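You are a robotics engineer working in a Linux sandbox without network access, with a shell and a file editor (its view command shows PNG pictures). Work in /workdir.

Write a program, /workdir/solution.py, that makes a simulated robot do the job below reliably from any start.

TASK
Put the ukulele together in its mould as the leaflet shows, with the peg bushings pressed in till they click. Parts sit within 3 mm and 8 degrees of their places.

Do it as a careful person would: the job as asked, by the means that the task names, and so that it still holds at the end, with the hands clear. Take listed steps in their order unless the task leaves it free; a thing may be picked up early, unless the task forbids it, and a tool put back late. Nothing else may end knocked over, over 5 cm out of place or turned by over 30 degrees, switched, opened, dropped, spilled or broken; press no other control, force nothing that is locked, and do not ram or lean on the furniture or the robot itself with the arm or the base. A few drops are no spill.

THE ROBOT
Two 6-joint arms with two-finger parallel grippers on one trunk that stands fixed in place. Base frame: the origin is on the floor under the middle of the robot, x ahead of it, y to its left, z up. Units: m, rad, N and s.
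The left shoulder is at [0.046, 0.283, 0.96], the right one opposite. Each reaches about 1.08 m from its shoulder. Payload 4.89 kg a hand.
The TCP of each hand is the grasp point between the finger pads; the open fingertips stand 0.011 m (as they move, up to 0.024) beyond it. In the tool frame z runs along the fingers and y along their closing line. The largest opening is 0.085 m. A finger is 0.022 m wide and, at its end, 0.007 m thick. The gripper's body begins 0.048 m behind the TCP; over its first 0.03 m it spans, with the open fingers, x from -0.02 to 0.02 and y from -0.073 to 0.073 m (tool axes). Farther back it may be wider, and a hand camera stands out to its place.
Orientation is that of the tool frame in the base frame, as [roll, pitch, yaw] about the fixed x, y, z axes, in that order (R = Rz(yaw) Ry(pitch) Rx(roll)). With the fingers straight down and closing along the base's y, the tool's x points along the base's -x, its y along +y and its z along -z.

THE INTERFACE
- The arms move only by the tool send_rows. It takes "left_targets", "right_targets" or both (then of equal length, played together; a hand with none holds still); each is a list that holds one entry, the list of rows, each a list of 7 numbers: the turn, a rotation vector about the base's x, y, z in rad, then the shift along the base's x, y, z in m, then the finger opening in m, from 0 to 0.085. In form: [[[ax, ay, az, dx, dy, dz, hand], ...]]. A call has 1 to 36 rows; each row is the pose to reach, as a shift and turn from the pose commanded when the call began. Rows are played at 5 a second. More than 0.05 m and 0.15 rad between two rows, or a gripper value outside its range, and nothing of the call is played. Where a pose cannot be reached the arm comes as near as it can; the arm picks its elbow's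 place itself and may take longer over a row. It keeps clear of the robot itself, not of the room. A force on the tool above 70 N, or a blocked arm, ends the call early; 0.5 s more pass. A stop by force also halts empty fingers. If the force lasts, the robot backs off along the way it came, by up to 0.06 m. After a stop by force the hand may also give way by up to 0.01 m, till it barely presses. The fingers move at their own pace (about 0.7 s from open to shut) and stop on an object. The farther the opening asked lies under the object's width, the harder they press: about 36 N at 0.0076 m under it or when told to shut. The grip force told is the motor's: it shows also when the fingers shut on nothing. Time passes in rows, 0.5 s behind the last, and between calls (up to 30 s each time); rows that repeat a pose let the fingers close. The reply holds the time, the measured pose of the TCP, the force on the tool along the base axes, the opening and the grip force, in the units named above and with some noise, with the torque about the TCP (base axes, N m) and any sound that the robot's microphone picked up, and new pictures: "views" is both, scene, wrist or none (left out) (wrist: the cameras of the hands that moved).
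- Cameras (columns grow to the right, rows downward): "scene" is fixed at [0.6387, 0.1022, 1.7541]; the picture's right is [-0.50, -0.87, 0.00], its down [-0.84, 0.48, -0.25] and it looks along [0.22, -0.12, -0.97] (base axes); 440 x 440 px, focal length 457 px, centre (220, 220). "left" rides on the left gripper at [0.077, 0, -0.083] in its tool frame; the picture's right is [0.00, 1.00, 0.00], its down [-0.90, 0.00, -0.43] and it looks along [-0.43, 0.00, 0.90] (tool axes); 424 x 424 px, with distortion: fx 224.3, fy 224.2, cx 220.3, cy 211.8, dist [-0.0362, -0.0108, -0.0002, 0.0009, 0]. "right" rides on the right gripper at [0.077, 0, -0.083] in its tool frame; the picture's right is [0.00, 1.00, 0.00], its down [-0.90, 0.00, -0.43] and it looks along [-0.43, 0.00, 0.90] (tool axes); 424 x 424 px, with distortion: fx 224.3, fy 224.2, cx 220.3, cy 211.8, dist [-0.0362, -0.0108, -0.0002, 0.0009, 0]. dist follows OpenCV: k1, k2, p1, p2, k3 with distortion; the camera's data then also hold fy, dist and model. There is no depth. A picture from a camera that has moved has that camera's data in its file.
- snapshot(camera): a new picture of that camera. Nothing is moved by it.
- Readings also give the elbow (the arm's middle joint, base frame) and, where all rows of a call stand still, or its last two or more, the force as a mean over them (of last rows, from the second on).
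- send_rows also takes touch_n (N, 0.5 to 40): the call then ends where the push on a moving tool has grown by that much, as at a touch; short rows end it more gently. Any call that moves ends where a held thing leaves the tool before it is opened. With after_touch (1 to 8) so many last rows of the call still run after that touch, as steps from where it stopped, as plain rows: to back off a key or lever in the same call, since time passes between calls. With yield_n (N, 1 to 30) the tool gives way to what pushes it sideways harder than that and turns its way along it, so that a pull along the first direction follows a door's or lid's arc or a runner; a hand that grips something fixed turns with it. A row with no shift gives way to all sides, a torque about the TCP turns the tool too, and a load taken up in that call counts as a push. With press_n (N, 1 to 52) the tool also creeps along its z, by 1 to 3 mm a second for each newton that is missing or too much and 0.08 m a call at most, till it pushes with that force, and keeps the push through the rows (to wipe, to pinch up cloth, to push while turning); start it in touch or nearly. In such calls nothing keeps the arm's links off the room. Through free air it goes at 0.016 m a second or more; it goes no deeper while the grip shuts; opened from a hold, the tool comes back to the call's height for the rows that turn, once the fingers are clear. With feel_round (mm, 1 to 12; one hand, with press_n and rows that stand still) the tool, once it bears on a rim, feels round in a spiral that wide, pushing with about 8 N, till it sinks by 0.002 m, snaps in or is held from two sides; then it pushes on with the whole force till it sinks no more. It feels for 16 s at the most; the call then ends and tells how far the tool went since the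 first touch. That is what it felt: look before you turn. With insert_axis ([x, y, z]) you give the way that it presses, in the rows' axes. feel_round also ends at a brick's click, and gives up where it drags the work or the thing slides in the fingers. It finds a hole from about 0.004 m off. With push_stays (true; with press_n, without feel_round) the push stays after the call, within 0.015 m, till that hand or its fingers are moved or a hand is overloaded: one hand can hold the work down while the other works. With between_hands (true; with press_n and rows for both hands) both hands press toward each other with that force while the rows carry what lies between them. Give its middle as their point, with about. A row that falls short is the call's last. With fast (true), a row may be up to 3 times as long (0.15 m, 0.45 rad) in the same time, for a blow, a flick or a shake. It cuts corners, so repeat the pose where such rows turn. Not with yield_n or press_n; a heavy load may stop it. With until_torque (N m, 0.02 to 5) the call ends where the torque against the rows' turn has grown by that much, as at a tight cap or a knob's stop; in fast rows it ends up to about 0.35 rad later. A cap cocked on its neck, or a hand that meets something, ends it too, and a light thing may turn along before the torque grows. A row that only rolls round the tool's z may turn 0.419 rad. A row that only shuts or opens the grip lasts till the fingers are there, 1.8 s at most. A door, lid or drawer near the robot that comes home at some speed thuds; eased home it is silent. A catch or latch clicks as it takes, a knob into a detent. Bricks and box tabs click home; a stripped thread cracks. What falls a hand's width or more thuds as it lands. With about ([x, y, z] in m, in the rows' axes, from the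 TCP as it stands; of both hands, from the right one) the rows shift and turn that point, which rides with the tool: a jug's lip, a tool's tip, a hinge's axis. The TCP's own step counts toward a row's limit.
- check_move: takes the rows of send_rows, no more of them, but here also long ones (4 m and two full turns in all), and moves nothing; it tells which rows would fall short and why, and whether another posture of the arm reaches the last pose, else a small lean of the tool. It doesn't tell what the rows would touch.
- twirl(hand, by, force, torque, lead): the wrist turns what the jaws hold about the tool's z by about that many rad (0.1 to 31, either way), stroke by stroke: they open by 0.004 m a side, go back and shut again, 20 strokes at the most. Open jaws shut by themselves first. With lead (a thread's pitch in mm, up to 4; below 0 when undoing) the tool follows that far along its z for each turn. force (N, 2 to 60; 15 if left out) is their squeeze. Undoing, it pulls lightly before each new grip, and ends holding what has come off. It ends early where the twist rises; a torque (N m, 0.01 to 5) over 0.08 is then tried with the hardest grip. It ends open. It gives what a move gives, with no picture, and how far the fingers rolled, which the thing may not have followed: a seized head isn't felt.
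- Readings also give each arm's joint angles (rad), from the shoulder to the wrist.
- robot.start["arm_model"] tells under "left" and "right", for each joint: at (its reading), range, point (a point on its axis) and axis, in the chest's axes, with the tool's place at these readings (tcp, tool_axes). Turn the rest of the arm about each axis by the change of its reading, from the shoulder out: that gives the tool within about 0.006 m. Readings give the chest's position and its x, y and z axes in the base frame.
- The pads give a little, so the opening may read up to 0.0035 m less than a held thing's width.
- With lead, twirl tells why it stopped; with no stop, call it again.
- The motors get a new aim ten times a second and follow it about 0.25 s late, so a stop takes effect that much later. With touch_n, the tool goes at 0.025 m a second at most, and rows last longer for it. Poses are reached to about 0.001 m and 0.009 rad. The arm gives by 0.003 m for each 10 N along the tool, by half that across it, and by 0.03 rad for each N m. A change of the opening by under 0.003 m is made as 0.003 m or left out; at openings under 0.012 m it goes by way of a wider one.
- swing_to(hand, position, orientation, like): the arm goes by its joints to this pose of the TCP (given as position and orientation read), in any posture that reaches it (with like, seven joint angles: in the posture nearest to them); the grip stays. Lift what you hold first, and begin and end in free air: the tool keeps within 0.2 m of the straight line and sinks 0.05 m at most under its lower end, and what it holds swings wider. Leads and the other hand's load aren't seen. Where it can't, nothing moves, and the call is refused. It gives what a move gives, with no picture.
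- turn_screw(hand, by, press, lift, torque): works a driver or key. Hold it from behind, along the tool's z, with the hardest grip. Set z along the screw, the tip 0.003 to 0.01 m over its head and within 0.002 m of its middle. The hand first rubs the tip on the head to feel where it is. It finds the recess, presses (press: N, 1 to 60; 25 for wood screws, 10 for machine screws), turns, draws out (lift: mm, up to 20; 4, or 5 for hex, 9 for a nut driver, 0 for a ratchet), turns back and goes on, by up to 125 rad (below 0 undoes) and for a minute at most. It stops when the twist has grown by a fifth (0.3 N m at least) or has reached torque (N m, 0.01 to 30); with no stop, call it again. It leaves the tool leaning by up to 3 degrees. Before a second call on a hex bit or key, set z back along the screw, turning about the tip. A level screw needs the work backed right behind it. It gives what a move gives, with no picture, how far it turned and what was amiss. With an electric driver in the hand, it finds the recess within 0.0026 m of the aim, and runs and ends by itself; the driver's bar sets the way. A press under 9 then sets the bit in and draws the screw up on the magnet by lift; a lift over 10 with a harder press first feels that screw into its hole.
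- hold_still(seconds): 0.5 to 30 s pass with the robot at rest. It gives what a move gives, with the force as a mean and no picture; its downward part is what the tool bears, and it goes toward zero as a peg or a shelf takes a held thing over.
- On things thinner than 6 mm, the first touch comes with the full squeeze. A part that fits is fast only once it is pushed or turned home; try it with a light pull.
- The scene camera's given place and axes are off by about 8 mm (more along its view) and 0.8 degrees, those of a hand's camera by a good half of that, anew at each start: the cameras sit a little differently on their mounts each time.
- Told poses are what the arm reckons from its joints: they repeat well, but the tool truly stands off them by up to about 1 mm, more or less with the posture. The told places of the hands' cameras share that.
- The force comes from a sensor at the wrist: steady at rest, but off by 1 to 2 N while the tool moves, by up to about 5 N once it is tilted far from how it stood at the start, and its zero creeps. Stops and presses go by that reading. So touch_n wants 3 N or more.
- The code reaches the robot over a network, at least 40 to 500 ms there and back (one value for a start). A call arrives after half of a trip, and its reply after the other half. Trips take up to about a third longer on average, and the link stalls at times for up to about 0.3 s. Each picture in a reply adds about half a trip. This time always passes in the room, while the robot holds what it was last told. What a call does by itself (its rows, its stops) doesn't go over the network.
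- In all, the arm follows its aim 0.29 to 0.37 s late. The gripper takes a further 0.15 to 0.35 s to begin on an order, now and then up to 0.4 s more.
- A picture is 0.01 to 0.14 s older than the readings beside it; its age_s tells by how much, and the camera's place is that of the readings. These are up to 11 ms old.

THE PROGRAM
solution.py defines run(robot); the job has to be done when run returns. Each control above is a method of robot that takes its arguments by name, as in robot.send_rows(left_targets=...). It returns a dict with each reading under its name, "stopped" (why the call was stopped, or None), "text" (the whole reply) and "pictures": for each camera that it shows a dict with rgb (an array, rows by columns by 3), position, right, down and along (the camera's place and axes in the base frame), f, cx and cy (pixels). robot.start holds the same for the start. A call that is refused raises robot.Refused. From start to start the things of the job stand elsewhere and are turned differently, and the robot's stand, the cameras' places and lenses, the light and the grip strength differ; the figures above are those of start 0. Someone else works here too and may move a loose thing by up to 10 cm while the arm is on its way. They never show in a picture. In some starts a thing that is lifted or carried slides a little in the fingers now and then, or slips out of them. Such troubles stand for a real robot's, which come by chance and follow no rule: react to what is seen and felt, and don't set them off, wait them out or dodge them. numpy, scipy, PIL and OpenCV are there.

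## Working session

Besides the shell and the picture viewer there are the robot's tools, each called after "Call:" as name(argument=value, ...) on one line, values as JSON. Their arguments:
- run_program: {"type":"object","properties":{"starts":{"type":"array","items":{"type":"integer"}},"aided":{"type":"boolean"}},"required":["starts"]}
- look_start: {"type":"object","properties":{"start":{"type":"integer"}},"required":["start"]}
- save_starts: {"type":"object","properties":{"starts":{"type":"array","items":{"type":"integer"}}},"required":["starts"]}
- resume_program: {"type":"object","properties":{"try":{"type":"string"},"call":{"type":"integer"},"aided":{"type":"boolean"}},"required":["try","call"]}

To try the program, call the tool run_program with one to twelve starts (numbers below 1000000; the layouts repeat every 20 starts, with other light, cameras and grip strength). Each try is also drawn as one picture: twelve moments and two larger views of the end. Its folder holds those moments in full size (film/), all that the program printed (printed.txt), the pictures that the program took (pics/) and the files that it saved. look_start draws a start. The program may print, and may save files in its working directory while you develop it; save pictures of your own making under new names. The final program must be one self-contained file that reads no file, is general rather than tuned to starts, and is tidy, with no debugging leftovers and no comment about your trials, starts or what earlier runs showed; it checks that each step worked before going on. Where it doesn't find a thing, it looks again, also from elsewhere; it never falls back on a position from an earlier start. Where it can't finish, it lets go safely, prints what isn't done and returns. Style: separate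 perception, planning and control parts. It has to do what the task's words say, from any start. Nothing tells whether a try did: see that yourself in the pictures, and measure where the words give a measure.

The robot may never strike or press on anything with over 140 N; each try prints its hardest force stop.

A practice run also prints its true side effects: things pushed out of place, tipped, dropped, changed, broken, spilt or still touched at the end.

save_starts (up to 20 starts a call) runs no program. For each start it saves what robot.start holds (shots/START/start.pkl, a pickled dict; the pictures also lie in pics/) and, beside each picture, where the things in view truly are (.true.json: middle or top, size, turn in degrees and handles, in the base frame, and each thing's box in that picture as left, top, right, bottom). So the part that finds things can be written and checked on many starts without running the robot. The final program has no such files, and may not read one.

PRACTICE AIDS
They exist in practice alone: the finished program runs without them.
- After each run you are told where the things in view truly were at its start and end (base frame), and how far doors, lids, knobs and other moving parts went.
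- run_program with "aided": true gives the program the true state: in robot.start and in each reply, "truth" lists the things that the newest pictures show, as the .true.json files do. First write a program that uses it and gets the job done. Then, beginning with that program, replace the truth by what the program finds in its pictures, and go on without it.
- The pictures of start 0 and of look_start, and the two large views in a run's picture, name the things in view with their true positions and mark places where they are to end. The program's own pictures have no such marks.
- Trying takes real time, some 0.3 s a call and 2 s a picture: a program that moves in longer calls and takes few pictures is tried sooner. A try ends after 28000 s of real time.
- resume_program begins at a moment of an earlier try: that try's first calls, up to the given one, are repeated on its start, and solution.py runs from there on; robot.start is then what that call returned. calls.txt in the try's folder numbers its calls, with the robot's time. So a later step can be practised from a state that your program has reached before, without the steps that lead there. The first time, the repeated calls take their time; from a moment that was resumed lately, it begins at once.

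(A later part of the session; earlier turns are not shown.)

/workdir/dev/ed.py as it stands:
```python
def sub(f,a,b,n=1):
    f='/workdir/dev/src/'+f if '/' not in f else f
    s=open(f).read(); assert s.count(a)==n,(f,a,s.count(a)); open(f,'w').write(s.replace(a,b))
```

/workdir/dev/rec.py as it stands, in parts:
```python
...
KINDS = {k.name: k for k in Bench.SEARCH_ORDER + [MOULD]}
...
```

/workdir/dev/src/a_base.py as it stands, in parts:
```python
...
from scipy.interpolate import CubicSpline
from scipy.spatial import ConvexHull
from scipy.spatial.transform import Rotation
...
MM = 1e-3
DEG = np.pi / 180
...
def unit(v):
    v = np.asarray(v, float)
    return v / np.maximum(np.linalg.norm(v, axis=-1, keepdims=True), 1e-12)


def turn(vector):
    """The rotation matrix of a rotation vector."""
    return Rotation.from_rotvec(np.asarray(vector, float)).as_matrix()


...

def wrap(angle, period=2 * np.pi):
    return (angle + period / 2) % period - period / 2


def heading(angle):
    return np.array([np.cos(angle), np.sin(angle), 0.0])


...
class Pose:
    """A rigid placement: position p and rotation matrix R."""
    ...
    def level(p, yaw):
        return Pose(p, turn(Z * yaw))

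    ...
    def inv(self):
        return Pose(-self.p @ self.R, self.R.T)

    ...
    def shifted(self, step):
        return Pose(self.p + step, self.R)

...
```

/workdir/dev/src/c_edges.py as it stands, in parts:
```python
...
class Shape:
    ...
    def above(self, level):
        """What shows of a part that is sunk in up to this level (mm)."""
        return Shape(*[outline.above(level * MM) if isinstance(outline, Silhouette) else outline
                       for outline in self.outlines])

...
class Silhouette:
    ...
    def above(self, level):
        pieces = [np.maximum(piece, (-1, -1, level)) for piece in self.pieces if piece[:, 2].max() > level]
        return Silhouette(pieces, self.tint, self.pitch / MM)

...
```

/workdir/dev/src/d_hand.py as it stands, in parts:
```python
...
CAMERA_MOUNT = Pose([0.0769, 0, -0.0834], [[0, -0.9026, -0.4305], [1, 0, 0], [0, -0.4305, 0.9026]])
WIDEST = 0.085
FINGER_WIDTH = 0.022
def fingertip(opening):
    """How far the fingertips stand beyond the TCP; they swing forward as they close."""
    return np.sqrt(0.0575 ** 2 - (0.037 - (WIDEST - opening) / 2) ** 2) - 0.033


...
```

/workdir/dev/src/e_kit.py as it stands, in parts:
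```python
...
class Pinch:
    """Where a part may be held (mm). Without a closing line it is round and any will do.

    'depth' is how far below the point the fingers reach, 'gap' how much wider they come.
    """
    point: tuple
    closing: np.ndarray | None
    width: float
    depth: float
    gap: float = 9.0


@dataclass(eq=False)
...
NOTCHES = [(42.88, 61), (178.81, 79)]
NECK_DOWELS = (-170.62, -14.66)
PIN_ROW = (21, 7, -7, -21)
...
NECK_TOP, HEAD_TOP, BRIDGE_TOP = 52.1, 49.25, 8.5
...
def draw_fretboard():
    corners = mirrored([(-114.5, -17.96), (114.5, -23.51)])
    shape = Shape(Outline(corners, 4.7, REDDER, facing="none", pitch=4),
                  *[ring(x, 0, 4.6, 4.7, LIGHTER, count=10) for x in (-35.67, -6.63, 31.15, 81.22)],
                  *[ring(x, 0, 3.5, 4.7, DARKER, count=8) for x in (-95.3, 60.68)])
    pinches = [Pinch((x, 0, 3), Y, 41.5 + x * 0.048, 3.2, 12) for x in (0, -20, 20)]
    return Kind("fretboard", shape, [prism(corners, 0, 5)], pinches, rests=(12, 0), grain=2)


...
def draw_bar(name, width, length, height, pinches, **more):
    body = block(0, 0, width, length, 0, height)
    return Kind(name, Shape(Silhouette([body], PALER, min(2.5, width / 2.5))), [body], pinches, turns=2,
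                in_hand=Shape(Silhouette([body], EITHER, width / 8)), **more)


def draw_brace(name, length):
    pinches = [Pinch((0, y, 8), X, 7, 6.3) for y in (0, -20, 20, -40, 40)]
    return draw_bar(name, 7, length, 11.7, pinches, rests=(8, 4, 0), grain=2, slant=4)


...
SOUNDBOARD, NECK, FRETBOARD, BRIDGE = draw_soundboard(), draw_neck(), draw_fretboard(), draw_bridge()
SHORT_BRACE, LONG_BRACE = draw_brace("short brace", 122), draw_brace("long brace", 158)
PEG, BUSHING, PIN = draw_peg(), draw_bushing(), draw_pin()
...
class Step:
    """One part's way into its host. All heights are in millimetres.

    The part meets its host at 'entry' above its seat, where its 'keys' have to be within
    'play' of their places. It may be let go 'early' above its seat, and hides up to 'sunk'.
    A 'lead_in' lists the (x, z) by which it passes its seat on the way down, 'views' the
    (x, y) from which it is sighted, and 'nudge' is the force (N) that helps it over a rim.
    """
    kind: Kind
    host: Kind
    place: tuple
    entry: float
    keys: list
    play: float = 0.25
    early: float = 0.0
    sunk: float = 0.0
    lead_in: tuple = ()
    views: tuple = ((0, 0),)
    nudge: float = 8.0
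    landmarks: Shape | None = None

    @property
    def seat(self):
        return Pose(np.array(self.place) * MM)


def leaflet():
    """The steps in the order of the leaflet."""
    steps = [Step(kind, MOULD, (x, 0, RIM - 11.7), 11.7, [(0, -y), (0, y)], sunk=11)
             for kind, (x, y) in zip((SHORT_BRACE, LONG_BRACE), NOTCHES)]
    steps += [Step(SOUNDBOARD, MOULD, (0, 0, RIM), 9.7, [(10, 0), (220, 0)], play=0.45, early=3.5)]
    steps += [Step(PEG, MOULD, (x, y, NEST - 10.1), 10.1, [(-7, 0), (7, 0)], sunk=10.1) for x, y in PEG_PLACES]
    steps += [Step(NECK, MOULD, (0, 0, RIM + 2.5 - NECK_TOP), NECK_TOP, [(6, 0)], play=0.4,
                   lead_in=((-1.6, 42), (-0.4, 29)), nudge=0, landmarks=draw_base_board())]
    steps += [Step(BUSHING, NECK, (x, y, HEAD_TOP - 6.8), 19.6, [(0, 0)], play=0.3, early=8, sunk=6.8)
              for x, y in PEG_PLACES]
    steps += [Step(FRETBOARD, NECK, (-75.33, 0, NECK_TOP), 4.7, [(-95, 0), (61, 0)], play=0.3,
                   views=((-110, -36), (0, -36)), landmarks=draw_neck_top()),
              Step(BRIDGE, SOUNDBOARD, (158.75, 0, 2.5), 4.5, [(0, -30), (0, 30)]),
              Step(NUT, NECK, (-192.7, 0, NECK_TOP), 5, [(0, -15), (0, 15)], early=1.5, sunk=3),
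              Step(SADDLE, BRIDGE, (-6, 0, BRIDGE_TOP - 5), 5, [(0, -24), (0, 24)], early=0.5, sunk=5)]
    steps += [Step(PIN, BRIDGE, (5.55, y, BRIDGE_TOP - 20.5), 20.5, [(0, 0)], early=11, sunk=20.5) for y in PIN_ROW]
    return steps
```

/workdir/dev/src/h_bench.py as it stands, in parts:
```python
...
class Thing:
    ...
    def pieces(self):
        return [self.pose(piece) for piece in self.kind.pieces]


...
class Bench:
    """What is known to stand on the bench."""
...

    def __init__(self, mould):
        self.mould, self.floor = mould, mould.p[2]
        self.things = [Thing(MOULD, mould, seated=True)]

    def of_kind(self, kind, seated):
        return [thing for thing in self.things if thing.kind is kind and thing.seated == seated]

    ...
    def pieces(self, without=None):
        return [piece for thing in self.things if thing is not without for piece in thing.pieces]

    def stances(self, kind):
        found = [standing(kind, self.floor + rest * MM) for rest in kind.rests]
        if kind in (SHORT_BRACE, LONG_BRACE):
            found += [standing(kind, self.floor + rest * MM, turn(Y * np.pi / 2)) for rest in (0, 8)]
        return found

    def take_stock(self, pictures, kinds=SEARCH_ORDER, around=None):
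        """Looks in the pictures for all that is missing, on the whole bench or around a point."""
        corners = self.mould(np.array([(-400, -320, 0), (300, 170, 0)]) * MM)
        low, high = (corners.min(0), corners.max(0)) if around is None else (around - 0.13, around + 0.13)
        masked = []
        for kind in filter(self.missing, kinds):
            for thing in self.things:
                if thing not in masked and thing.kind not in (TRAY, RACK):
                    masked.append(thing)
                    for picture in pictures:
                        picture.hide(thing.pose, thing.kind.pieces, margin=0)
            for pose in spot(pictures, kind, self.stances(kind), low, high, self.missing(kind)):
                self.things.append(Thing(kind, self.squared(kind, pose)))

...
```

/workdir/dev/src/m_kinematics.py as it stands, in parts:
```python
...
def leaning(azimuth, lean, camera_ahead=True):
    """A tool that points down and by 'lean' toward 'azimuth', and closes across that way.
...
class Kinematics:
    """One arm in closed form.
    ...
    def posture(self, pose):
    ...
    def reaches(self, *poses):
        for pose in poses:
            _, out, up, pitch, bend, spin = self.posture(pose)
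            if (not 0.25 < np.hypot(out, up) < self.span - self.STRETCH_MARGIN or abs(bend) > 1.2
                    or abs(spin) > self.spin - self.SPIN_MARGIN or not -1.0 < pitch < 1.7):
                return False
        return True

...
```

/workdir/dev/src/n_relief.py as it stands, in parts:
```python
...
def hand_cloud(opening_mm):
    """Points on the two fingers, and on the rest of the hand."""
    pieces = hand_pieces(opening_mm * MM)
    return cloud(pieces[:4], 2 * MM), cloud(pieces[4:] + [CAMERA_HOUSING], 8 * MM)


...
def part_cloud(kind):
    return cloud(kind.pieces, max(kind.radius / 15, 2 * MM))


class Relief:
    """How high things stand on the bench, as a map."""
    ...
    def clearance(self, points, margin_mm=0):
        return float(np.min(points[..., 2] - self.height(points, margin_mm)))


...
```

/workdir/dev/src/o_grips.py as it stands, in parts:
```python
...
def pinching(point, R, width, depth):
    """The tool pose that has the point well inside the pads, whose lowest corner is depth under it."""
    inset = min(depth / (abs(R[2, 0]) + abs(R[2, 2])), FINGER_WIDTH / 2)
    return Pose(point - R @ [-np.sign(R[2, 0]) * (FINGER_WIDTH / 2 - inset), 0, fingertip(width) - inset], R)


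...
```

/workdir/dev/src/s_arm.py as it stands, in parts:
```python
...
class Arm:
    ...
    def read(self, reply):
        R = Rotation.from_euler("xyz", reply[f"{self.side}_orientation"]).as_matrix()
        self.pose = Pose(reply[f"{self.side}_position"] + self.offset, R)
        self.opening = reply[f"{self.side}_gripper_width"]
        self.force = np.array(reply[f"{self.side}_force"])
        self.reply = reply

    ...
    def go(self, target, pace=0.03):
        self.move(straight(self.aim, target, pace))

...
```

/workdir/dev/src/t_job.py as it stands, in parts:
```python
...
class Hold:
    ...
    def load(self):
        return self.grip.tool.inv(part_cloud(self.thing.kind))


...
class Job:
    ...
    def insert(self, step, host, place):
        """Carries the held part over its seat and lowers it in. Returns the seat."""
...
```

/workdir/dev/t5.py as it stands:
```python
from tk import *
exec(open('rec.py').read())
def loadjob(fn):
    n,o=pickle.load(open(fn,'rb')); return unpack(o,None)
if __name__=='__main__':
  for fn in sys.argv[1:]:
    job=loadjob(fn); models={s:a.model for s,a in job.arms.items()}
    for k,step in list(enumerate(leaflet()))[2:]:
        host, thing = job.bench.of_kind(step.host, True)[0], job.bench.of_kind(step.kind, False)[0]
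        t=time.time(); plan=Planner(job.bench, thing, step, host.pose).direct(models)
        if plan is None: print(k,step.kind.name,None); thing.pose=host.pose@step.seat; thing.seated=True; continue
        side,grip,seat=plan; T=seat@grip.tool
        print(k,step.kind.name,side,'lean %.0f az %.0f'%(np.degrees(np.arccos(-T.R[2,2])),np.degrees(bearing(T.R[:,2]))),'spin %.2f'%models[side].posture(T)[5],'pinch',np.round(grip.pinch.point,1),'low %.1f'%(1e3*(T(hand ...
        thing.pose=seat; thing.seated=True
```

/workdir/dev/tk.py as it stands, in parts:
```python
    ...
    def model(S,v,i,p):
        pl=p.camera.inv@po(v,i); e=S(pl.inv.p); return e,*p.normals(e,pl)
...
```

```bash
cd /workdir; cat runs/024*/trace.txt | cut -c1-150
```

```text
STEP 14 nut call 252 t 0
   relocate [-0.65 -0.1  -0.03  0.01 -0.   -5.48] sd [0.06 0.17 0.41 1.75 1.75 5.38] m1.00 n42
   feel 4 asked -9.3 went [ 0.7  0.  -9. ] False F [ 0.   0.4 -2.5] w 0.0132
   settle 5 [0.17 0.02 0.02]
   fingers 0.0 4.8 F [-0.1  0.2 -1.6]
   measure_held [ 0.64 -0.    0.01  0.   -0.3  -0.01] sd [ 0.19  0.5   0.4   8.73 13.94  8.72] m0.50 n6
   measure_host [ 0.28  0.96  0.3   0.03  0.69 -0.58] sd [0.2  0.19 0.3  2.59 2.45 3.32] m0.73 n82
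   settle 5 [ 0.28 -0.06 -0.13  0.28 -0.13 -0.14]
   feel 4 asked -9.0 went [ 0.  -0.1 -3.1] True F [-1.1 -0.1 -1.1] w 0.0048
   push (8.0, 8) went [ 0.1  0.  -0.2] F [-2.4  0.5  7.8] 
   ! the left tool went since the first touch: [0.0005, 0.0005, -0.0051] stopped in row 2 (left hand): it sank and bears again, or is held from two si
   round (1,) went [ 0.7  0.4 -5.1] F [-0.5  0.8  0.4] dt 15.2
   push (8.0, 5) went [ 0.   0.  -0.2] F [-1.6  1.1  7.3] 
   push (1, 9) went [-0.1  0.   0.1] F [0.2 0.5 2.1] 
   lower True [-0.02 -1.2  -1.13]
   fingers 12.0 11.6 F [-0.1  1.5  1.5]
   measure_seated [ -0.96  -1.42   0.15   0.09  -0.05 -23.18] sd [0.06 0.17 0.46 5.23 5.24 5.61] m1.00 n42
   measure_host [ 1.28  1.12  0.2  -0.04  0.31 -0.69] sd [0.26 0.24 0.36 2.59 2.53 3.92] m0.58 n78
STEP 15 saddle call 280 t 570.0
   relocate [ 0.47 -0.11  0.01 -0.    0.   -2.86] sd [0.04 0.17 0.4  1.75 1.75 2.68] m1.00 n88
   feel 4 asked -11.4 went [  0.2   0.1 -11.9] False F [-0.5  0.4  1.6] w 0.012
   settle 3 [ 0.26  0.09 -0.09]
   fingers 0.0 3.2 F [-0.8  0.3  0.6]
   measure_held [-0.19  0.08 -0.01  0.55  3.38 -0.17] sd [ 0.15  0.19  0.4   6.83 13.39  7.97] m1.00 n41
   measure_host [-0.77  0.43 -0.09 -0.02 -0.01 -0.94] sd [0.1  0.16 0.52 2.61 2.62 4.06] m0.56 n88
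   settle 5 [ 0.08 -0.3  -0.18  0.08 -0.25 -0.28]
   feel 4 asked -9.0 went [-0.2 -0.1 -1.9] True F [3.9 1.1 1.1] w 0.0028
   push (8.0, 8) went [ 0.1  0.1 -0.1] F [3.2 0.3 8.7] 
   ! the right tool went since the first touch: [-0.0016, -0.0011, -0.0049] stopped in row 2 (right hand): it sank and bears again, or is held from tw
   round (1,) went [-1.3 -1.  -4.6] F [3.9 0.9 1.4] dt 10.7
   push (8.0, 5) went [ 0.   0.  -0.1] F [2.9 0.9 8.3] 
   push (1, 9) went [0.  0.  0.2] F [4.  1.  0.7] 
   lower True [-1.05  1.1   0.79]
   fingers 12.0 12.0 F [4.  1.2 0.3]
   measure_seated [-0.32  1.19  0.05 -0.05 -1.76  4.55] sd [0.04 0.25 0.5  5.23 4.88 2.83] m0.98 n88
   measure_host [-0.1  -0.6  -0.11 -0.13 -0.02  1.68] sd [0.08 0.09 0.38 2.6  2.62 3.78] m0.89 n72
STEP 16 bridge pin call 306 t 629.7
   relocate [ 0.18  0.17  0.   -0.   -0.    0.  ] sd [0.11 0.11 0.43 1.74 1.74 0.  ] m1.00 n28
   feel 4 asked -0.1 went [ 0.   0.  -0.1] False F [3.4 1.3 0.7] w 0.0168
   settle 0 [0.05 0.07 0.17]
   fingers 0.0 7.6 F [3.4 0.9 0.7]
   measure_held [-0.15 -0.2   0.01  2.89 25.94 -0.01] sd [ 0.21  0.25  0.4  17.89 12.84  8.73] m0.57 n14
   measure_host [-0.2  -0.4  -0.03  0.05 -0.04  0.68] sd [0.11 0.13 0.56 2.61 2.62 4.51] m0.93 n43
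   settle 3 [-0.11  0.28  0.03]
   feel 4 asked -24.5 went [  0.1  -0.4 -22.9] False F [2.5 0.7 4.1] w 0.0076
   lower True [ 0.07 -0.13  0.13]
   fingers 13.6 13.6 F [ 2.9 -1.1  4.6]
   measure_seated [-0.07  0.43  0.04 -0.16 -0.08  0.  ] sd [0.14 0.13 0.5  5.22 5.23 0.  ] m0.89 n28
   measure_host [-0.42 -0.27 -0.04  0.01 -0.06  0.06] sd [0.1  0.12 0.53 2.61 2.61 3.2 ] m0.95 n44
STEP 17 bridge pin call 321 t 655.8
   relocate [-0.12  0.17  0.02 -0.01 -0.01  0.  ] sd [0.11 0.11 0.43 1.75 1.75 0.  ] m0.93 n28
   feel 4 asked -14.9 went [  0.2   0.3 -15.1] False F [4.  1.2 0.4] w 0.0164
   settle 0 [0.08 0.22 0.03]
   fingers 0.0 8.0 F [3.9 1.1 0.3]
   measure_held [-0.46 -0.12 -0.01 15.56  3.95  0.04] sd [ 0.21  0.31  0.4  15.8  11.9   8.73] m0.92 n13
   measure_host [-0.59 -0.05 -0.2  -0.03 -0.11 -0.38] sd [0.1  0.14 0.51 2.61 2.61 3.62] m0.96 n55
   settle 2 [ 0.04  0.03 -0.43]
   feel 4 asked -24.5 went [ -0.1  -0.2 -20.3] True F [2.3 1.2 2. ] w 0.0076
   lower True [ 0.03 -0.18  2.26]
   fingers 13.6 13.2 F [ 3.  -1.1  2.4]
   measure_seated [ 0.73  0.55  0.04 -0.15  0.08  0.  ] sd [0.14 0.14 0.5  5.23 5.23 0.  ] m0.96 n28
   measure_host [-0.81  0.92 -0.24 -0.04 -0.15  2.46] sd [0.09 0.13 0.48 2.61 2.61 2.92] m0.96 n55
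STEP 18 bridge pin call 335 t 682.1
   relocate [0.23 0.12 0.02 0.   0.01 0.  ] sd [0.11 0.11 0.43 1.74 1.74 0.  ] m1.00 n28
   feel 4 asked -13.3 went [  0.2  -1.  -13.6] False F [3.2 0.8 0.7] w 0.0164
   settle 1 [-0.16 -0.2  -0.2 ]
   fingers 0.0 7.6 F [3.5 0.9 0.5]
   measure_held [-0.31 -0.04  0.01 13.73 14.36 -0.01] sd [ 0.18  0.27  0.4  19.9  14.13  8.73] m0.86 n14
   measure_host [-0.72  1.01 -0.15 -0.13 -0.12  0.29] sd [0.1  0.13 0.46 2.61 2.61 3.41] m0.98 n65
   settle 6 [-0.33 -0.14 -0.2 ]
   feel 4 asked -24.5 went [  0.1   0.3 -20.5] True F [2.6 1.4 1.3] w 0.0076
   lower True [-0.27  0.09  2.3 ]
   fingers 13.6 13.6 F [ 2.4 -0.7  2.7]
   measure_seated [ 0.92 -1.69 -0.    0.22  0.19  0.  ] sd [0.24 0.19 0.5  5.23 5.22 0.  ] m0.54 n28
   measure_host [-1.43  1.35 -0.16 -0.09 -0.19  4.25] sd [0.1  0.12 0.39 2.61 2.61 3.08] m0.97 n62
TROUBLE the bridge pin is not in its place
STEP 19 bridge pin call 354 t 712.6
   relocate [-0.01  0.05  0.   -0.01 -0.01  0.  ] sd [0.11 0.11 0.43 1.74 1.75 0.  ] m1.00 n28
   feel 4 asked -14.8 went [ -0.4   0.2 -14.8] False F [3.4 1.1 0.8] w 0.0164
   settle 0 [-0.09 -0.21  0.03]
   fingers 0.0 7.6 F [3.9 0.9 0.7]
   measure_held [ 0.22 -0.15  0.   10.07 -5.11 -0.  ] sd [ 0.16  0.25  0.4  14.78 12.86  8.73] m0.73 n15
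   measure_host [-1.39  1.51 -0.09 -0.15 -0.18  4.68] sd [0.1  0.15 0.42 2.59 2.61 2.64] m0.90 n77
   settle 0 [-0.11 -0.03  0.08]
   feel 4 asked -24.5 went [  0.1   0.  -21. ] True F [2.6 1.1 2.1] w 0.0076
   lower True [ 0.   -0.03  2.08]
   fingers 13.6 13.2 F [ 2.9 -1.7  2. ]
   measure_seated [ 0.21 -0.55  0.04 -0.01 -0.02  0.  ] sd [0.13 0.14 0.5  5.22 5.23 0.  ] m0.93 n28
   measure_host [-0.99  1.5   0.01 -0.04 -0.15  4.69] sd [0.1  0.12 0.36 2.59 2.61 2.79] m0.95 n74
```

```bash
cd /workdir/dev
cat > b1.py <<'E'
from t5 import *
import json
def braces(s):
    out={}
    for f in glob.glob(f'/workdir/shots/{s}/pics/*.true.json'):
        for t in json.load(open(f))['things']:
            if 'brace' in t['name']: out[t['name']]=t
    return out
if __name__=='__main__':
  for s in range(20):
    st=pickle.load(open(f'/workdir/shots/{s}/start.pkl','rb')); M=Kinematics(st,'left'); row=f'{s:2d}'
    for n,t in sorted(braces(s).items(),reverse=True):
        P=Pose.level(t['centre'],t['yaw']*DEG); row+=f"  | {n[:5]} {t['centre']} yaw{t['yaw']:4.0f} tilt{t['tilt']:3d} "
        for y in (0,30):
            best=None
            for roll in range(0,50,1):
                for lean in range(0,47,2):
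                    R=P.R@turn(-Y*roll*DEG)@leaning(-np.pi/2,lean*DEG)
                    T=pinching(P(np.array([0,y,2])*MM),R,.007,.006)
                    if M.reaches(T) : best=(roll,lean); break
                if best: break
            row+=f' {best}'
    print(row)
E
python b1.py
```

```text
 0  | short [1.025, 0.117, 0.754] yaw   1 tilt  0  (16, 30) (14, 32)  | long  [1.074, 0.113, 0.754] yaw   5 tilt  0  (34, 22) (29, 24)
 1  | short [1.021, 0.163, 0.753] yaw  -9 tilt  7  (17, 6) (17, 0)  | long  [1.06, 0.087, 0.754] yaw   0 tilt  0  (32, 24) (29, 20)
 2  | short [1.008, 0.144, 0.746] yaw  -3 tilt  0  (12, 24) (11, 22)  | long  [1.072, 0.089, 0.754] yaw   8 tilt  0  (35, 26) (29, 26)
 3  | short [1.012, 0.141, 0.746] yaw   1 tilt  0  (11, 30) (9, 36)  | long  [1.062, 0.135, 0.754] yaw   4 tilt  0  (27, 22) (24, 20)
 4  | short [1.009, 0.115, 0.746] yaw  -3 tilt  0  (14, 24) (13, 20)  | long  [1.065, 0.115, 0.754] yaw   0 tilt  0  (31, 20) (28, 22)
 5  | short [1.012, 0.125, 0.746] yaw  -3 tilt  0  (14, 24) (13, 20)  | long  [1.062, 0.136, 0.754] yaw  -1 tilt  0  (28, 20) (26, 18)
 6  | short [1.007, 0.163, 0.746] yaw  -7 tilt  0  (13, 10) (12, 14)  | long  [1.068, 0.146, 0.754] yaw   1 tilt  0  (29, 20) (27, 16)
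 7  | short [1.011, 0.162, 0.746] yaw   5 tilt  0  (6, 40) (4, 44)  | long  [1.074, 0.122, 0.751] yaw  -9 tilt  4  (37, 6) (35, 10)
 8  | short [1.019, 0.175, 0.746] yaw -16 tilt  0  (16, 0) (17, 0)  | long  [1.071, 0.112, 0.754] yaw   9 tilt  0  (30, 30) (25, 30)
 9  | short [1.029, 0.115, 0.754] yaw   0 tilt  0  (18, 28) (16, 30)  | long  [1.074, 0.12, 0.754] yaw   1 tilt  0  (34, 20) (31, 18)
10  | short [1.006, 0.14, 0.746] yaw   5 tilt  0  (5, 44) (3, 44)  | long  [1.059, 0.092, 0.754] yaw   2 tilt  0  (30, 26) (27, 22)
11  | short [1.023, 0.144, 0.753] yaw  -6 tilt  7  (18, 10) (17, 10)  | long  [1.08, 0.134, 0.746] yaw  -1 tilt  0  (37, 14) (34, 12)
12  | short [1.022, 0.141, 0.753] yaw  -6 tilt  7  (18, 10) (17, 10)  | long  [1.08, 0.168, 0.746] yaw  16 tilt  0  (25, 36) (19, 36)
13  | short [1.018, 0.142, 0.753] yaw  -8 tilt  7  (17, 10) (16, 16)  | long  [1.059, 0.129, 0.754] yaw  -6 tilt  0  (30, 8) (28, 12)
14  | short [1.009, 0.115, 0.743] yaw   2 tilt 90  (10, 40) (8, 42)  | long  [1.072, 0.14, 0.754] yaw  -4 tilt  0  (33, 12) (31, 12)
15  | short [1.006, 0.116, 0.746] yaw   0 tilt  0  (11, 32) (9, 38)  | long  [1.063, 0.099, 0.754] yaw   2 tilt  0  (31, 26) (28, 20)
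16  | short [1.026, 0.117, 0.754] yaw   3 tilt  0  (15, 34) (13, 32)  | long  [1.064, 0.103, 0.754] yaw  -9 tilt  0  (35, 8) (33, 10)
17  | short [1.001, 0.086, 0.746] yaw   0 tilt  0  (11, 36) (9, 36)  | long  [1.061, 0.094, 0.754] yaw  -5 tilt  0  (33, 20) (31, 16)
18  | short [1.027, 0.117, 0.754] yaw  -3 tilt  0  (19, 22) (18, 18)  | long  [1.069, 0.109, 0.754] yaw   4 tilt  0  (32, 24) (28, 24)
19  | short [1.022, 0.173, 0.752] yaw  -7 tilt  6  (16, 10) (16, 2)  | long  [1.073, 0.103, 0.752] yaw  -9 tilt  5  (39, 6) (37, 8)
```

```bash
cd /workdir/dev; cat > src/o_grips.py <<'E'


RELEASE_GAP = 6 * MM
STEP_BACK = 0.022


@dataclass
class Grip:
    """A way to hold a part: the pinch and the tool's pose in the part's frame.

    Where the closing pads have yet to roll and turn the part, 'before' is the tool's pose as the
    part lies, 'wider' how much more the fingers open, and 'risk' what speaks against it.
    """
    pinch: Pinch
    tool: Pose
    before: Pose | None = None
    wider: float = 0.0
    risk: float = 0.0

    def __post_init__(self):
        self.before = self.before or self.tool
        self.point, self.width = np.array(self.pinch.point) * MM, self.pinch.width * MM
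        self.opening = min(self.width + self.pinch.gap * MM + self.wider, WIDEST)

    @property
    def awkwardness(self):
        """Low if, with the part upright, the tool stands steeply and the camera looks straight down."""
        sight = unit(self.tool(CAMERA_MOUNT.p) - self.point)
        off_centre = np.linalg.norm(self.point[:2] - self.pinch.best) if self.pinch.best else 0.0
        return ((np.arccos(sight[2]) / (20 * DEG)) ** 2 + (np.arccos(-self.tool.R[2, 2]) / (30 * DEG)) ** 2
                + off_centre / 0.03)


@dataclass
class Plan:
    """Which hand seats a part and how; if the other hand fetches it, with what grip and where they meet."""
    side: str
    grip: Grip
    seat: Pose
    fetch: Grip | None = None
    meeting: Pose | None = None


def other_side(side):
    return "left" if side == "right" else "right"


def closing_lines(pinch):
    if pinch.closing is None:
        return [heading(angle) for angle in np.arange(0, 360, 15) * DEG]
    return [pinch.closing, -pinch.closing]


def pinching(point, R, width, depth):
    """The tool pose that has the point well inside the pads, whose lowest corner is depth under it."""
    inset = min(depth / (abs(R[2, 0]) + abs(R[2, 2])), FINGER_WIDTH / 2)
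    return Pose(point - R @ [-np.sign(R[2, 0]) * (FINGER_WIDTH / 2 - inset), 0, fingertip(width) - inset], R)


def grips_from_above(kind, pose, shallow=1.0):
    """All grips by which the part may be taken as it lies."""
    for pinch in kind.pinches:
        point = pose(np.array(pinch.point) * MM)
        for closing in closing_lines(pinch):
            across = pose.R @ closing
            if abs(across[2]) < 0.2:
                down = unit(across * across[2] - Z)
                for lean in np.arange(-46, 47, 4) * DEG:
                    along = turn(across * lean) @ down
                    R = np.c_[np.cross(across, along), across, along]
                    tool = pinching(point, R, pinch.width * MM, pinch.depth * shallow * MM)
                    yield Grip(pinch, pose.inv @ tool)


def pinched(grip, tool):
    """The tool's pose in the part's frame once the closing pads have centred and squared the part."""
    R = tool.R
    if grip.pinch.closing is not None:
        R = turn_between(R[:, 1], grip.tool.R[:, 1]) @ R
    lever = tool.inv(grip.point) * (1, 0, 1)
    return Pose(grip.point - R @ lever, R)


def ahead(tool):
    """The level direction that is up in the picture of the tool's camera."""
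    return unit(np.cross(Z, tool.R[:, 1]))


def way_out(tool):
    """The steepest way up between the pads."""
    return unit(Z - tool.R[:, 1] * tool.R[2, 1])


def stepped_back(tool, rise, back=STEP_BACK):
    """The pose from which the camera sees what was between the fingers."""
    return tool.shifted(way_out(tool) * rise - back * ahead(tool))


def fits(tool, openings, relief, own, early=0.0):
    """Whether the fingers clear the relief, and the rest of the hand the part's own relief too."""
    for opening in openings:
        fingers, rest = map(tool, hand_cloud(round(opening / MM)))
        if (relief.clearance(fingers, 1) < 0.4 * MM - early
                or min(relief.clearance(rest, 4), own.clearance(rest, 4)) < 4 * MM):
            return False
    return True


def strain(model, tool, rise):
    """How far the wrist is from its usual spin; infinite if this pose or the view of it is out of reach."""
    if not model.reaches(tool, tool.shifted(way_out(tool) * rise), stepped_back(tool, rise + 0.01)):
        return np.inf
    return 0.4 * abs(model.posture(tool)[5] + 2.6)


def seats_of(step, host):
    """The poses that the part may take in its host."""
    turns = step.kind.turns or 24
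    return [host @ step.seat @ Pose(R=turn(Z * 2 * np.pi * k / turns)) for k in range(turns)]


class Planner:
    """Chooses how a part is held, so that the hand fits both where it lies and where it goes."""

    def __init__(self, bench, models, thing, step, host):
        self.bench, self.models, self.thing, self.step = bench, models, thing, step
        self.seats = seats_of(step, host)
        self.relief = Relief(bench.floor, bench.pieces(without=thing))
        self.own = Relief(bench.floor, thing.pieces)
        self.own_seated = Relief(bench.floor, Thing(thing.kind, self.seats[0]).pieces)

    def plan(self):
        """The best plan, or None."""
        kind, pose = self.thing.kind, self.thing.pose
        for shallow in (1.0, 0.7):
            if plan := self.one_handed(list(grips_from_above(kind, pose, shallow))):
                return plan
        if kind in BRACES:
            grips = [*grips_from_above(kind, pose), *self.slanted_grips()]
            return self.one_handed([grip for grip in grips if grip.risk < 1.5]) or self.two_handed(grips)
        return None

    def taking(self, side, grip):
        tool = self.thing.pose @ grip.before
        cost = strain(self.models[side], tool, 0.045) + grip.risk
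        return cost if cost < np.inf and fits(tool, (grip.width, grip.opening), self.relief, self.own) else np.inf

    def seating(self, side, grip):
        """The cost and the seat for the easiest way to put the part in with this grip."""
        if grip.tool.R[2, 2] > -0.5:
            return np.inf, None
        costs = [strain(self.models[side], seat @ grip.tool, self.step.entry * MM + 0.02) for seat in self.seats]
        for k in np.argsort(costs):
            if costs[k] < np.inf and fits(self.seats[k] @ grip.tool, (grip.width, grip.width + RELEASE_GAP),
                                          self.relief, self.own_seated, self.step.early * MM):
                return costs[k] + grip.awkwardness, self.seats[k]
        return np.inf, None

    def one_handed(self, grips):
        best, lowest = None, np.inf
        for grip in sorted(grips, key=lambda grip: grip.awkwardness + grip.risk):
            for side in self.models:
                if grip.awkwardness + grip.risk < lowest and (cost := self.taking(side, grip)) < lowest:
                    effort, seat = self.seating(side, grip)
                    if cost + effort < lowest:
                        best, lowest = Plan(side, grip, seat), cost + effort
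        return best

    def slanted_grips(self):
        """Grips for a brace that lies too far off to be taken squarely: the closing pads roll and turn it."""
        pose = self.thing.pose
        axis = pose.R[:, 1] * -np.sign(pose.R[1, 1])
        for grip in grips_from_above(self.thing.kind, pose):
            square, point = pose @ grip.tool, pose(grip.point)
            if square.R[:, 0] @ axis < 0 or square.R[:, 2] @ axis < 0:
                continue
            for skew in np.array([0, 6, 12]) * DEG:
                swung = Pose(point, turn(Z * skew)) @ pose.shifted(-point)
                if skew and not self.has_room(swung):
                    break
                for roll in np.arange(4, 41, 3) * DEG:
                    tool = Pose(point, turn(Z * skew) @ turn(axis * roll)) @ square.shifted(-point)
                    if any(strain(model, tool, 0.045) < np.inf for model in self.models.values()):
                        yield from self.fitted(grip, tool, roll, skew)
                        break

    def has_room(self, pose):
        points = pose(part_cloud(self.thing.kind))
        return self.bench.holds(points) and self.relief.clearance(points) > -1.5 * MM

    def fitted(self, grip, tool, roll, skew):
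        """The slanted grip, drawn back till the lower finger is clear, if it still has a bite."""
        pose, up = self.thing.pose, way_out(tool)
        half_height = np.abs((self.thing.kind.corners - self.thing.kind.middle) @ pose.inv.R[:, 2] * 0).max()
        half_height = 11.7 * MM / 2 if grip.width < 0.01 else 3.5 * MM
        wider = 0.008 * np.sin(roll) + 0.02 * np.sin(skew) - 4 * MM
        tool = tool.shifted(tool.R[:, 1] * tool.R[2, 1] * 2 * MM)
        fingers = tool(hand_cloud(round((grip.opening + wider) / MM))[0])
        back = max(0.0, 0.6 * MM - self.relief.clearance(fingers, 1)) / up[2]
        bite = grip.pinch.depth * MM - back + half_height * np.cos(roll) - grip.width / 2 * np.sin(roll)
        if bite > 2.5 * MM:
            before = pose.inv @ tool.shifted(up * back)
            risk = (roll / (25 * DEG)) ** 2 + (skew / (15 * DEG)) ** 2 + (2.5 * MM / bite) ** 2
            yield Grip(grip.pinch, pinched(grip, before), before, wider, risk)

    def two_handed(self, grips):
        """A plan in which one hand fetches the part and hands it to the other."""
        for side in ("right", "left"):
            firsts = [(self.taking(other_side(side), grip), grip) for grip in grips]
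            seconds = [(*self.seating(side, grip), grip) for grip in grips_from_above(self.thing.kind, Pose())]
            pairs = [(a + b, fetch, grip, seat) for a, fetch in firsts if a < np.inf for b, seat, grip in seconds
                     if b < np.inf and abs(fetch.point[1] - grip.point[1]) > 0.04]
            for _, fetch, grip, seat in sorted(pairs, key=lambda pair: pair[0]):
                if hands_apart(fetch, grip) and (meeting := self.meeting(side, fetch, grip)):
                    return Plan(side, grip, seat, fetch, meeting)
        return None

    def meeting(self, side, fetch, grip):
        """A pose for the part in front of the chest at which both hands reach it from above."""
        left, right = (grip, fetch) if side == "left" else (fetch, grip)
        across = Y * np.sign(left.point[1] - right.point[1])
        up = -unit((fetch.tool.R[:, 2] + grip.tool.R[:, 2]) * (1, 0, 1))
        for yaw in np.array([0, 15, -15, 30, -30]) * DEG:
            pose = Pose([0.64, 0, self.bench.floor + 0.2], turn(Z * yaw) @ np.array([np.cross(across, up), across, up]))
            if max(strain(self.models[side], pose @ grip.tool, 0.06),
                   strain(self.models[other_side(side)], pose @ fetch.tool, 0.06)) < np.inf:
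                return pose
        return None


def hands_apart(fetch, grip):
    """Whether two hands that hold one part stay clear of each other as they come and go."""
    if (fetch.tool.R[1, 2] * (grip.point[1] - fetch.point[1]) < 0 or grip.tool.R[1, 2] * (fetch.point[1] - grip.point[1]) < 0):
        return False
    giver, taker = (way.tool(hand_cloud(round(way.opening / MM) + 6)[1]) for way in (fetch, grip))
    return cKDTree(giver).query(taker, distance_upper_bound=0.03)[0].min() > 0.025
E
cat > /tmp/p.py <<'E'
import sys; sys.path.insert(0,'/workdir/dev')
from ed import sub
sub('a_base.py','import ConvexHull','import ConvexHull, cKDTree')
sub('a_base.py','''def wrap(''','''def turn_between(a, b):
    """The least rotation that takes one direction to another."""
    axis = np.cross(a, b)
    return turn(unit(axis) * np.arctan2(np.linalg.norm(axis), a @ b))


def wrap(''')
sub('o_grips.py','''        half_height = np.abs((self.thing.kind.corners - self.thing.kind.middle) @ pose.inv.R[:, 2] * 0).max()
        half_height = 11.7 * MM / 2 if grip.width < 0.01 else 3.5 * MM
''','''        half_height = (sum(BRACE_SECTION) * MM - grip.width) / 2
''')
sub('o_grips.py','''        off_centre = np.linalg.norm(self.point[:2] - self.pinch.best) if self.pinch.best else 0.0
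''','')
sub('o_grips.py','+ off_centre / 0.03)','+ self.pinch.cost)')
sub('e_kit.py','''    gap: float = 9.0
''','''    gap: float = 9.0
    cost: float = 0.0
''')
sub('e_kit.py','''    pinches = [Pinch((0, y, 8), X, 7, 6.3) for y in (0, -20, 20, -40, 40)]
    return draw_bar(name, 7, length, 11.7, pinches,''','''    width, height = BRACE_SECTION
    places = [y for y in np.arange(-60, 61, 10) if abs(y) < length / 2 - 12]
    pinches = [Pinch((0, y, height / 2), closing, across, depth, cost=abs(y) / 30)
               for y in places for closing, across, depth in ((X, width, 4.5), (Z, height, 2.8))]
    return draw_bar(name, width, length, height, pinches,''')
sub('e_kit.py','''NECK_DOWELS =''','''BRACE_SECTION = (7, 11.7)
NECK_DOWELS =''')
sub('e_kit.py','''SHORT_BRACE, LONG_BRACE = draw''','''SHORT_BRACE, LONG_BRACE = BRACES = draw''')
sub('e_kit.py','''[(0, -y), (0, y)], sunk=11)
             for kind, (x, y) in zip((SHORT_BRACE, LONG_BRACE), NOTCHES)]''','''[(0, -y), (0, y)], early=1.5, sunk=11)
             for kind, (x, y) in zip(BRACES, NOTCHES)]''')
sub('e_kit.py','''[Pinch((x, 0, 3), Y, 41.5 + x * 0.048, 3.2, 12) for x in (0, -20, 20)]''','''[Pinch((x, 0, 3), Y, 41.5 + x * 0.048, 3.2, 12, abs(x) / 40) for x in (0, -20, 20)]''')
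sub('e_kit.py','''(x, y) from which it is sighted,''','''steps back and aside from which it is sighted,''')
sub('e_kit.py','views: tuple = ((0, 0),)','views: tuple = ((22, 0),)')
sub('e_kit.py','views=((-110, -36), (0, -36))','views=((130, 36), (22, 36))')
sub('e_kit.py','''early=1.5, sunk=3),''','''early=1.5, sunk=3,
                   views=((42, 0),)),''')
sub('e_kit.py','''early=0.5, sunk=5)]''','''early=0.5, sunk=5,
                   views=((60, 0),))]''')
sub('e_kit.py','''(5.55, y, BRIDGE_TOP - 20.5), 20.5, [(0, 0)], early=11, sunk=20.5)''','''(5.55, y, BRIDGE_TOP - 22.3), 22.3, [(0, 0)], early=8, drops=True, sunk=22.3)''')
sub('e_kit.py','''play=0.3, early=8, sunk=6.8)''','''play=0.3, early=8, drops=True, sunk=6.8)''')
sub('e_kit.py','''    sunk: float = 0.0
''','''    drops: bool = False
    sunk: float = 0.0
''')
sub('h_bench.py','''        if kind in (SHORT_BRACE, LONG_BRACE):''','''        if kind in BRACES:''')
sub('h_bench.py','''        corners = self.mould(np.array([(-400, -320, 0), (300, 170, 0)]) * MM)
''','''        corners = self.mould(self.AREA)
''')
sub('h_bench.py','''
    def __init__(self, mould):''','''    AREA = np.array([(-400, -320, 0), (300, 160, 0)]) * MM

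    def __init__(self, mould):''')
sub('h_bench.py','''    def stances(''','''    def holds(self, points):
        """Whether the points lie over the part of the bench that belongs to the job."""
        local = self.mould.inv(points)[:, :2]
        return bool(np.all((local > self.AREA[0, :2]) & (local < self.AREA[1, :2])))

    def stances(''')
E
python /tmp/p.py
cat > b2.py <<'E'
from b1 import *
base=loadjob('/workdir/runs/016_start22/state02.pkl') if os.path.exists('/workdir/runs/016_start22/state02.pkl') else None
def desc(g,pose,M):
    T=pose@g.before; return 'y%3.0f w%.0f roll%3.0f lean%3.0f risk%.1f open%.0f low%.1f'%(g.pinch.point[1]*-np.sign(pose.R[1,1])*-1,g.pinch.width,np.degrees(np.arcsin(abs(T.R[2,1]))),np.degrees(np.arcsin(abs(g.tool.R[1,2]))),g.risk,g.opening*1e3,1e3*(T(hand_cloud(round(g.opening*1e3))[0])[:,2].min()-.74))
for s in range(20):
    st=pickle.load(open(f'/workdir/shots/{s}/start.pkl','rb')); models={k:Kinematics(st,k) for k in ('left','right')}
    b=Bench(base.bench.mould); b.things=[t for t in base.bench.things if t.kind not in BRACES]
    for n,t in braces(s).items():
        K=KINDS[n]; R=turn(Z*t['yaw']*DEG)
        if t['tilt']==90: R=R@turn(Y*np.pi/2)
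        elif t['tilt']: R=R@turn(X*t['tilt']*DEG*(-1 if t['centre'][1]>.114 else 1))
        b.things.append(Thing(K,Pose(np.array(t['centre'])-R@K.middle,R)))
    for step in leaflet()[:2]:
        th=b.of_kind(step.kind,False)[0]; t0=time.time(); p=Planner(b,models,th,step,b.mould).plan()
        print(s,step.kind.name[:5],None if p is None else (p.side,desc(p.fetch or p.grip,th.pose,0),p.fetch and 'second y%d lean%.0f'%(p.grip.pinch.point[1]*np.sign(th.pose.R[1,1]),np.degrees(np.arcsin(abs(p.grip.tool.R[1,2]))))),'%.1fs'%(time.time()-t0))
        th.pose=b.mould@step.seat; th.seated=True
E
ls ../runs/016_start22/; python b2.py
```

```text
calls.txt
film
film.png
fit02.png
fit03.png
fit04.png
fit05.png
fit06.png
fit07.png
fit08.png
fit09.png
log.pkl
pics
printed.txt
solution.py
state02.pkl
state03.pkl
state04.pkl
state05.pkl
state06.pkl
state07.pkl
state08.pkl
state09.pkl
trace.txt
0 short None 6.8s
0 long  ('left', 'y 60 w7 roll 19 lean 44 risk1.3 open19 low4.7', None) 6.6s
1 short None 4.2s
1 long  ('right', 'y 60 w7 roll 25 lean 41 risk1.3 open17 low4.9', 'second y-20 lean38') 8.5s
2 short None 4.0s
2 long  ('left', 'y 60 w7 roll 25 lean 42 risk1.2 open15 low6.4', None) 3.9s
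3 short None 2.5s
3 long  ('left', 'y 60 w7 roll 13 lean 45 risk1.0 open18 low6.2', None) 3.4s
4 short None 2.3s
4 long  ('right', 'y 60 w7 roll 25 lean 37 risk1.3 open17 low3.8', 'second y-30 lean38') 8.9s
5 short None 4.6s
5 long  ('right', 'y 60 w7 roll 19 lean 40 risk1.3 open19 low4.7', 'second y-40 lean30') 10.8s
6 short None 2.4s
6 long  ('left', 'y 60 w7 roll 19 lean 44 risk1.3 open19 low4.7', None) 3.3s
7 short None 2.1s
7 long  None 4.0s
8 short None 2.5s
8 long  ('left', 'y 60 w7 roll 16 lean 45 risk0.6 open16 low5.7', None) 3.4s
9 short None 4.2s
9 long  ('right', 'y 60 w7 roll 28 lean 37 risk1.5 open18 low3.0', 'second y-30 lean38') 7.8s
10 short None 2.0s
10 long  ('left', 'y 60 w7 roll 16 lean 44 risk1.2 open18 low8.6', None) 3.2s
11 short None 2.3s
11 long  None 4.4s
12 short None 2.5s
12 long  ('right', 'y 50 w7 roll 10 lean 45 risk0.4 open15 low0.7', 'second y-20 lean38') 5.8s
13 short None 4.7s
13 long  ('right', 'y 60 w7 roll 28 lean 37 risk1.5 open18 low3.0', 'second y-30 lean38') 12.1s
14 short None 4.5s
14 long  ('right', 'y 60 w7 roll 31 lean 32 risk1.8 open18 low2.5', 'second y-40 lean38') 19.5s
15 short None 4.5s
15 long  ('left', 'y 60 w7 roll 19 lean 44 risk1.5 open19 low8.6', None) 7.3s
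16 short None 9.3s
16 long  ('right', 'y 60 w7 roll 34 lean 22 risk2.7 open16 low6.4', 'second y-60 lean42') 8.2s
17 short None 4.0s
17 long  ('right', 'y 50 w7 roll 28 lean 29 risk1.6 open18 low4.6', 'second y-60 lean38') 10.3s
18 short None 7.4s
18 long  ('right', 'y 60 w7 roll 22 lean 37 risk1.0 open17 low4.3', 'second y-30 lean38') 12.8s
19 short None 7.0s
19 long  ('right', 'y 60 w7 roll 34 lean 27 risk2.7 open21 low6.4', 'second y-40 lean42') 10.8s
```

```bash
cd /workdir/dev; cat > b3.py <<'E'
src=open('b2.py').read(); exec(src[:src.index('for s in range(20)')])
def setup(s):
    st=pickle.load(open(f'/workdir/shots/{s}/start.pkl','rb')); models={k:Kinematics(st,k) for k in ('left','right')}
    b=Bench(base.bench.mould); b.things=[t for t in base.bench.things if t.kind not in BRACES]
    for n,t in braces(s).items():
        K=KINDS[n]; R=turn(Z*t['yaw']*DEG)
        if t['tilt']==90: R=R@turn(Y*np.pi/2)
        elif t['tilt']: R=R@turn(X*t['tilt']*DEG*(-1 if t['centre'][1]>.114 else 1))
        b.things.append(Thing(K,Pose(np.array(t['centre'])-R@K.middle,R)))
    return b,models
if __name__=='__main__':
    b,models=setup(int(sys.argv[1])); step=leaflet()[0]; th=b.of_kind(step.kind,False)[0]; P=Planner(b,models,th,step,b.mould)
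    G=list(P.slanted_grips()); print(len(G))
    for g in G[::4]: print(desc(g,th.pose,0),P.taking('left',g),P.seating('left',g)[0])
    print([(g.pinch.point[1],round(np.degrees(np.arcsin(g.tool.R[1,2]))),round(c,1)) for g in grips_from_above(th.kind,Pose()) if (c:=P.seating('right',g)[0])<9])
E
python b3.py 0
```

```text
319
y-40 w7 roll 28 lean  2 risk1.7 open16 low7.2 2.017444247874283 inf
y-40 w7 roll 25 lean 10 risk1.2 open15 low6.8 1.5446555694755741 inf
y-40 w7 roll 25 lean 13 risk1.4 open17 low6.3 1.6654507183246023 inf
y-40 w7 roll 22 lean 16 risk1.6 open19 low6.2 1.8344291082312032 inf
y-40 w7 roll 22 lean 26 risk0.9 open15 low7.0 1.2980774257505079 inf
y-40 w7 roll 19 lean 29 risk0.9 open17 low6.8 1.185975842319258 inf
y-40 w7 roll 13 lean 33 risk1.0 open18 low7.0 1.2656090557744435 inf
y-40 w7 roll 22 lean 42 risk0.9 open15 low7.0 inf inf
y-40 w7 roll 16 lean 45 risk0.7 open16 low7.2 inf 5.872473216957523
y-30 w7 roll 28 lean  5 risk1.7 open18 low6.0 1.9883623766582719 inf
y-30 w7 roll 25 lean  7 risk1.8 open20 low4.8 2.0402400440707935 inf
y-30 w7 roll 22 lean 18 risk0.9 open15 low4.7 1.209079179457454 inf
y-30 w7 roll 19 lean 21 risk0.8 open17 low4.9 1.1278760184716208 inf
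y-30 w7 roll 16 lean 24 risk1.1 open18 low5.5 1.393991496874296 inf
y-30 w7 roll 19 lean 34 risk0.7 open15 low5.2 1.0308894422894466 inf
y-30 w7 roll 16 lean 37 risk0.6 open16 low5.7 0.9718882438344669 inf
y-30 w7 roll 10 lean 41 risk0.9 open18 low6.9 1.1425204918301652 inf
y-20 w7 roll 28 lean  2 risk1.6 open16 low6.5 1.8839161583047055 inf
y-20 w7 roll 28 lean  3 risk2.2 open20 low5.9 2.490282837070905 inf
y-20 w7 roll 22 lean 14 risk0.9 open15 low4.7 1.2067641626980035 inf
y-20 w7 roll 19 lean 17 risk0.8 open17 low4.9 1.1265952392040344 inf
y-20 w7 roll 16 lean 20 risk1.1 open18 low5.5 1.3941419658374437 inf
y-20 w7 roll 19 lean 30 risk0.7 open15 low5.2 1.02953462195992 inf
y-20 w7 roll 16 lean 33 risk0.6 open16 low5.7 0.9729080650175042 inf
y-20 w7 roll 10 lean 37 risk0.9 open18 low6.9 1.1468559173623862 inf
y-20 w7 roll 19 lean 46 risk0.7 open15 low5.2 inf inf
y-10 w7 roll 28 lean  1 risk1.5 open18 low3.0 1.8021668992637252 inf
y-10 w7 roll 25 lean  3 risk1.7 open20 low3.2 1.9844542298028727 inf
y-10 w7 roll 22 lean 14 risk0.9 open15 low4.7 1.2108519552747792 inf
y-10 w7 roll 19 lean 17 risk0.8 open17 low4.9 1.1307405493711198 inf
y-10 w7 roll 16 lean 20 risk1.1 open18 low5.5 1.3983491355893267 inf
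y-10 w7 roll 19 lean 30 risk0.7 open15 low5.2 inf inf
y-10 w7 roll 13 lean 33 risk0.5 open16 low6.4 inf inf
y-10 w7 roll 10 lean 37 risk0.9 open18 low6.9 inf inf
y-10 w7 roll 19 lean 46 risk0.7 open15 low5.2 inf inf
y  0 w7 roll 25 lean  1 risk1.3 open17 low3.8 1.5434172049870096 inf
y  0 w7 roll 25 lean  3 risk1.7 open20 low3.2 1.988394128122727 inf
y  0 w7 roll 19 lean 14 risk0.7 open15 low5.2 1.0125556332407708 inf
y  0 w7 roll 19 lean 17 risk0.8 open17 low4.9 1.1349142678310549 inf
y  0 w7 roll 16 lean 20 risk1.1 open18 low5.5 1.4025856240960546 inf
y  0 w7 roll 16 lean 30 risk0.5 open14 low6.0 inf inf
y  0 w7 roll 13 lean 33 risk0.5 open16 low6.4 inf inf
y  0 w7 roll 10 lean 37 risk0.9 open18 low6.9 inf inf
y  0 w7 roll 19 lean 46 risk0.7 open15 low5.2 inf inf
y 10 w7 roll 25 lean  1 risk1.3 open17 low3.8 1.5473923049448148 inf
y 10 w7 roll 22 lean  4 risk1.5 open19 low4.0 1.75940824361607 inf
y 10 w7 roll 19 lean 14 risk0.7 open15 low5.2 inf inf
y 10 w7 roll 16 lean 17 risk0.6 open16 low5.7 inf inf
y 10 w7 roll 13 lean 21 risk1.0 open18 low6.2 inf inf
y 10 w7 roll 16 lean 30 risk0.5 open14 low6.0 inf inf
y 10 w7 roll 13 lean 33 risk0.5 open16 low6.4 inf inf
y 10 w7 roll  7 lean 37 risk0.8 open17 low7.7 inf inf
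y 10 w7 roll 16 lean 46 risk0.5 open14 low6.0 inf inf
y 20 w7 roll 22 lean  1 risk1.0 open17 low4.3 inf inf
y 20 w7 roll 22 lean  4 risk1.5 open19 low4.0 1.7634297061373116 inf
y 20 w7 roll 19 lean 14 risk0.7 open15 low5.2 inf inf
y 20 w7 roll 16 lean 17 risk0.6 open16 low5.7 inf inf
y 20 w7 roll 13 lean 21 risk1.0 open18 low6.2 inf inf
y 20 w7 roll 16 lean 30 risk0.5 open14 low6.0 inf inf
y 20 w7 roll 13 lean 33 risk0.5 open16 low6.4 inf inf
y 20 w7 roll  7 lean 37 risk0.8 open17 low7.7 inf inf
y 20 w7 roll 16 lean 46 risk0.5 open14 low6.0 inf inf
y 30 w7 roll 22 lean  1 risk1.1 open17 low6.0 inf inf
y 30 w7 roll 22 lean  4 risk1.5 open19 low4.0 inf inf
y 30 w7 roll 19 lean 14 risk0.7 open15 low6.5 inf inf
y 30 w7 roll 16 lean 17 risk0.6 open16 low5.7 inf inf
y 30 w7 roll 13 lean 21 risk1.0 open18 low6.2 inf inf
y 30 w7 roll 16 lean 30 risk0.5 open14 low6.0 inf inf
y 30 w7 roll 13 lean 33 risk0.5 open16 low6.4 inf inf
y 30 w7 roll  7 lean 37 risk0.8 open17 low7.7 inf inf
y 30 w7 roll 16 lean 46 risk0.5 open14 low6.0 inf inf
y 40 w7 roll 22 lean  1 risk1.1 open17 low6.3 inf inf
y 40 w7 roll 19 lean  4 risk1.3 open19 low5.7 inf inf
y 40 w7 roll 16 lean 14 risk0.5 open14 low6.9 inf inf
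y 40 w7 roll 16 lean 17 risk0.7 open16 low6.7 inf inf
y 40 w7 roll 13 lean 21 risk1.0 open18 low6.2 inf inf
y 40 w7 roll 16 lean 30 risk0.5 open14 low6.9 inf 4.684059095158879
y 40 w7 roll 10 lean 33 risk0.4 open15 low7.4 inf inf
y 40 w7 roll  7 lean 37 risk0.8 open17 low7.7 inf inf
y 40 w7 roll 16 lean 46 risk0.5 open14 low6.9 inf inf
[]
```

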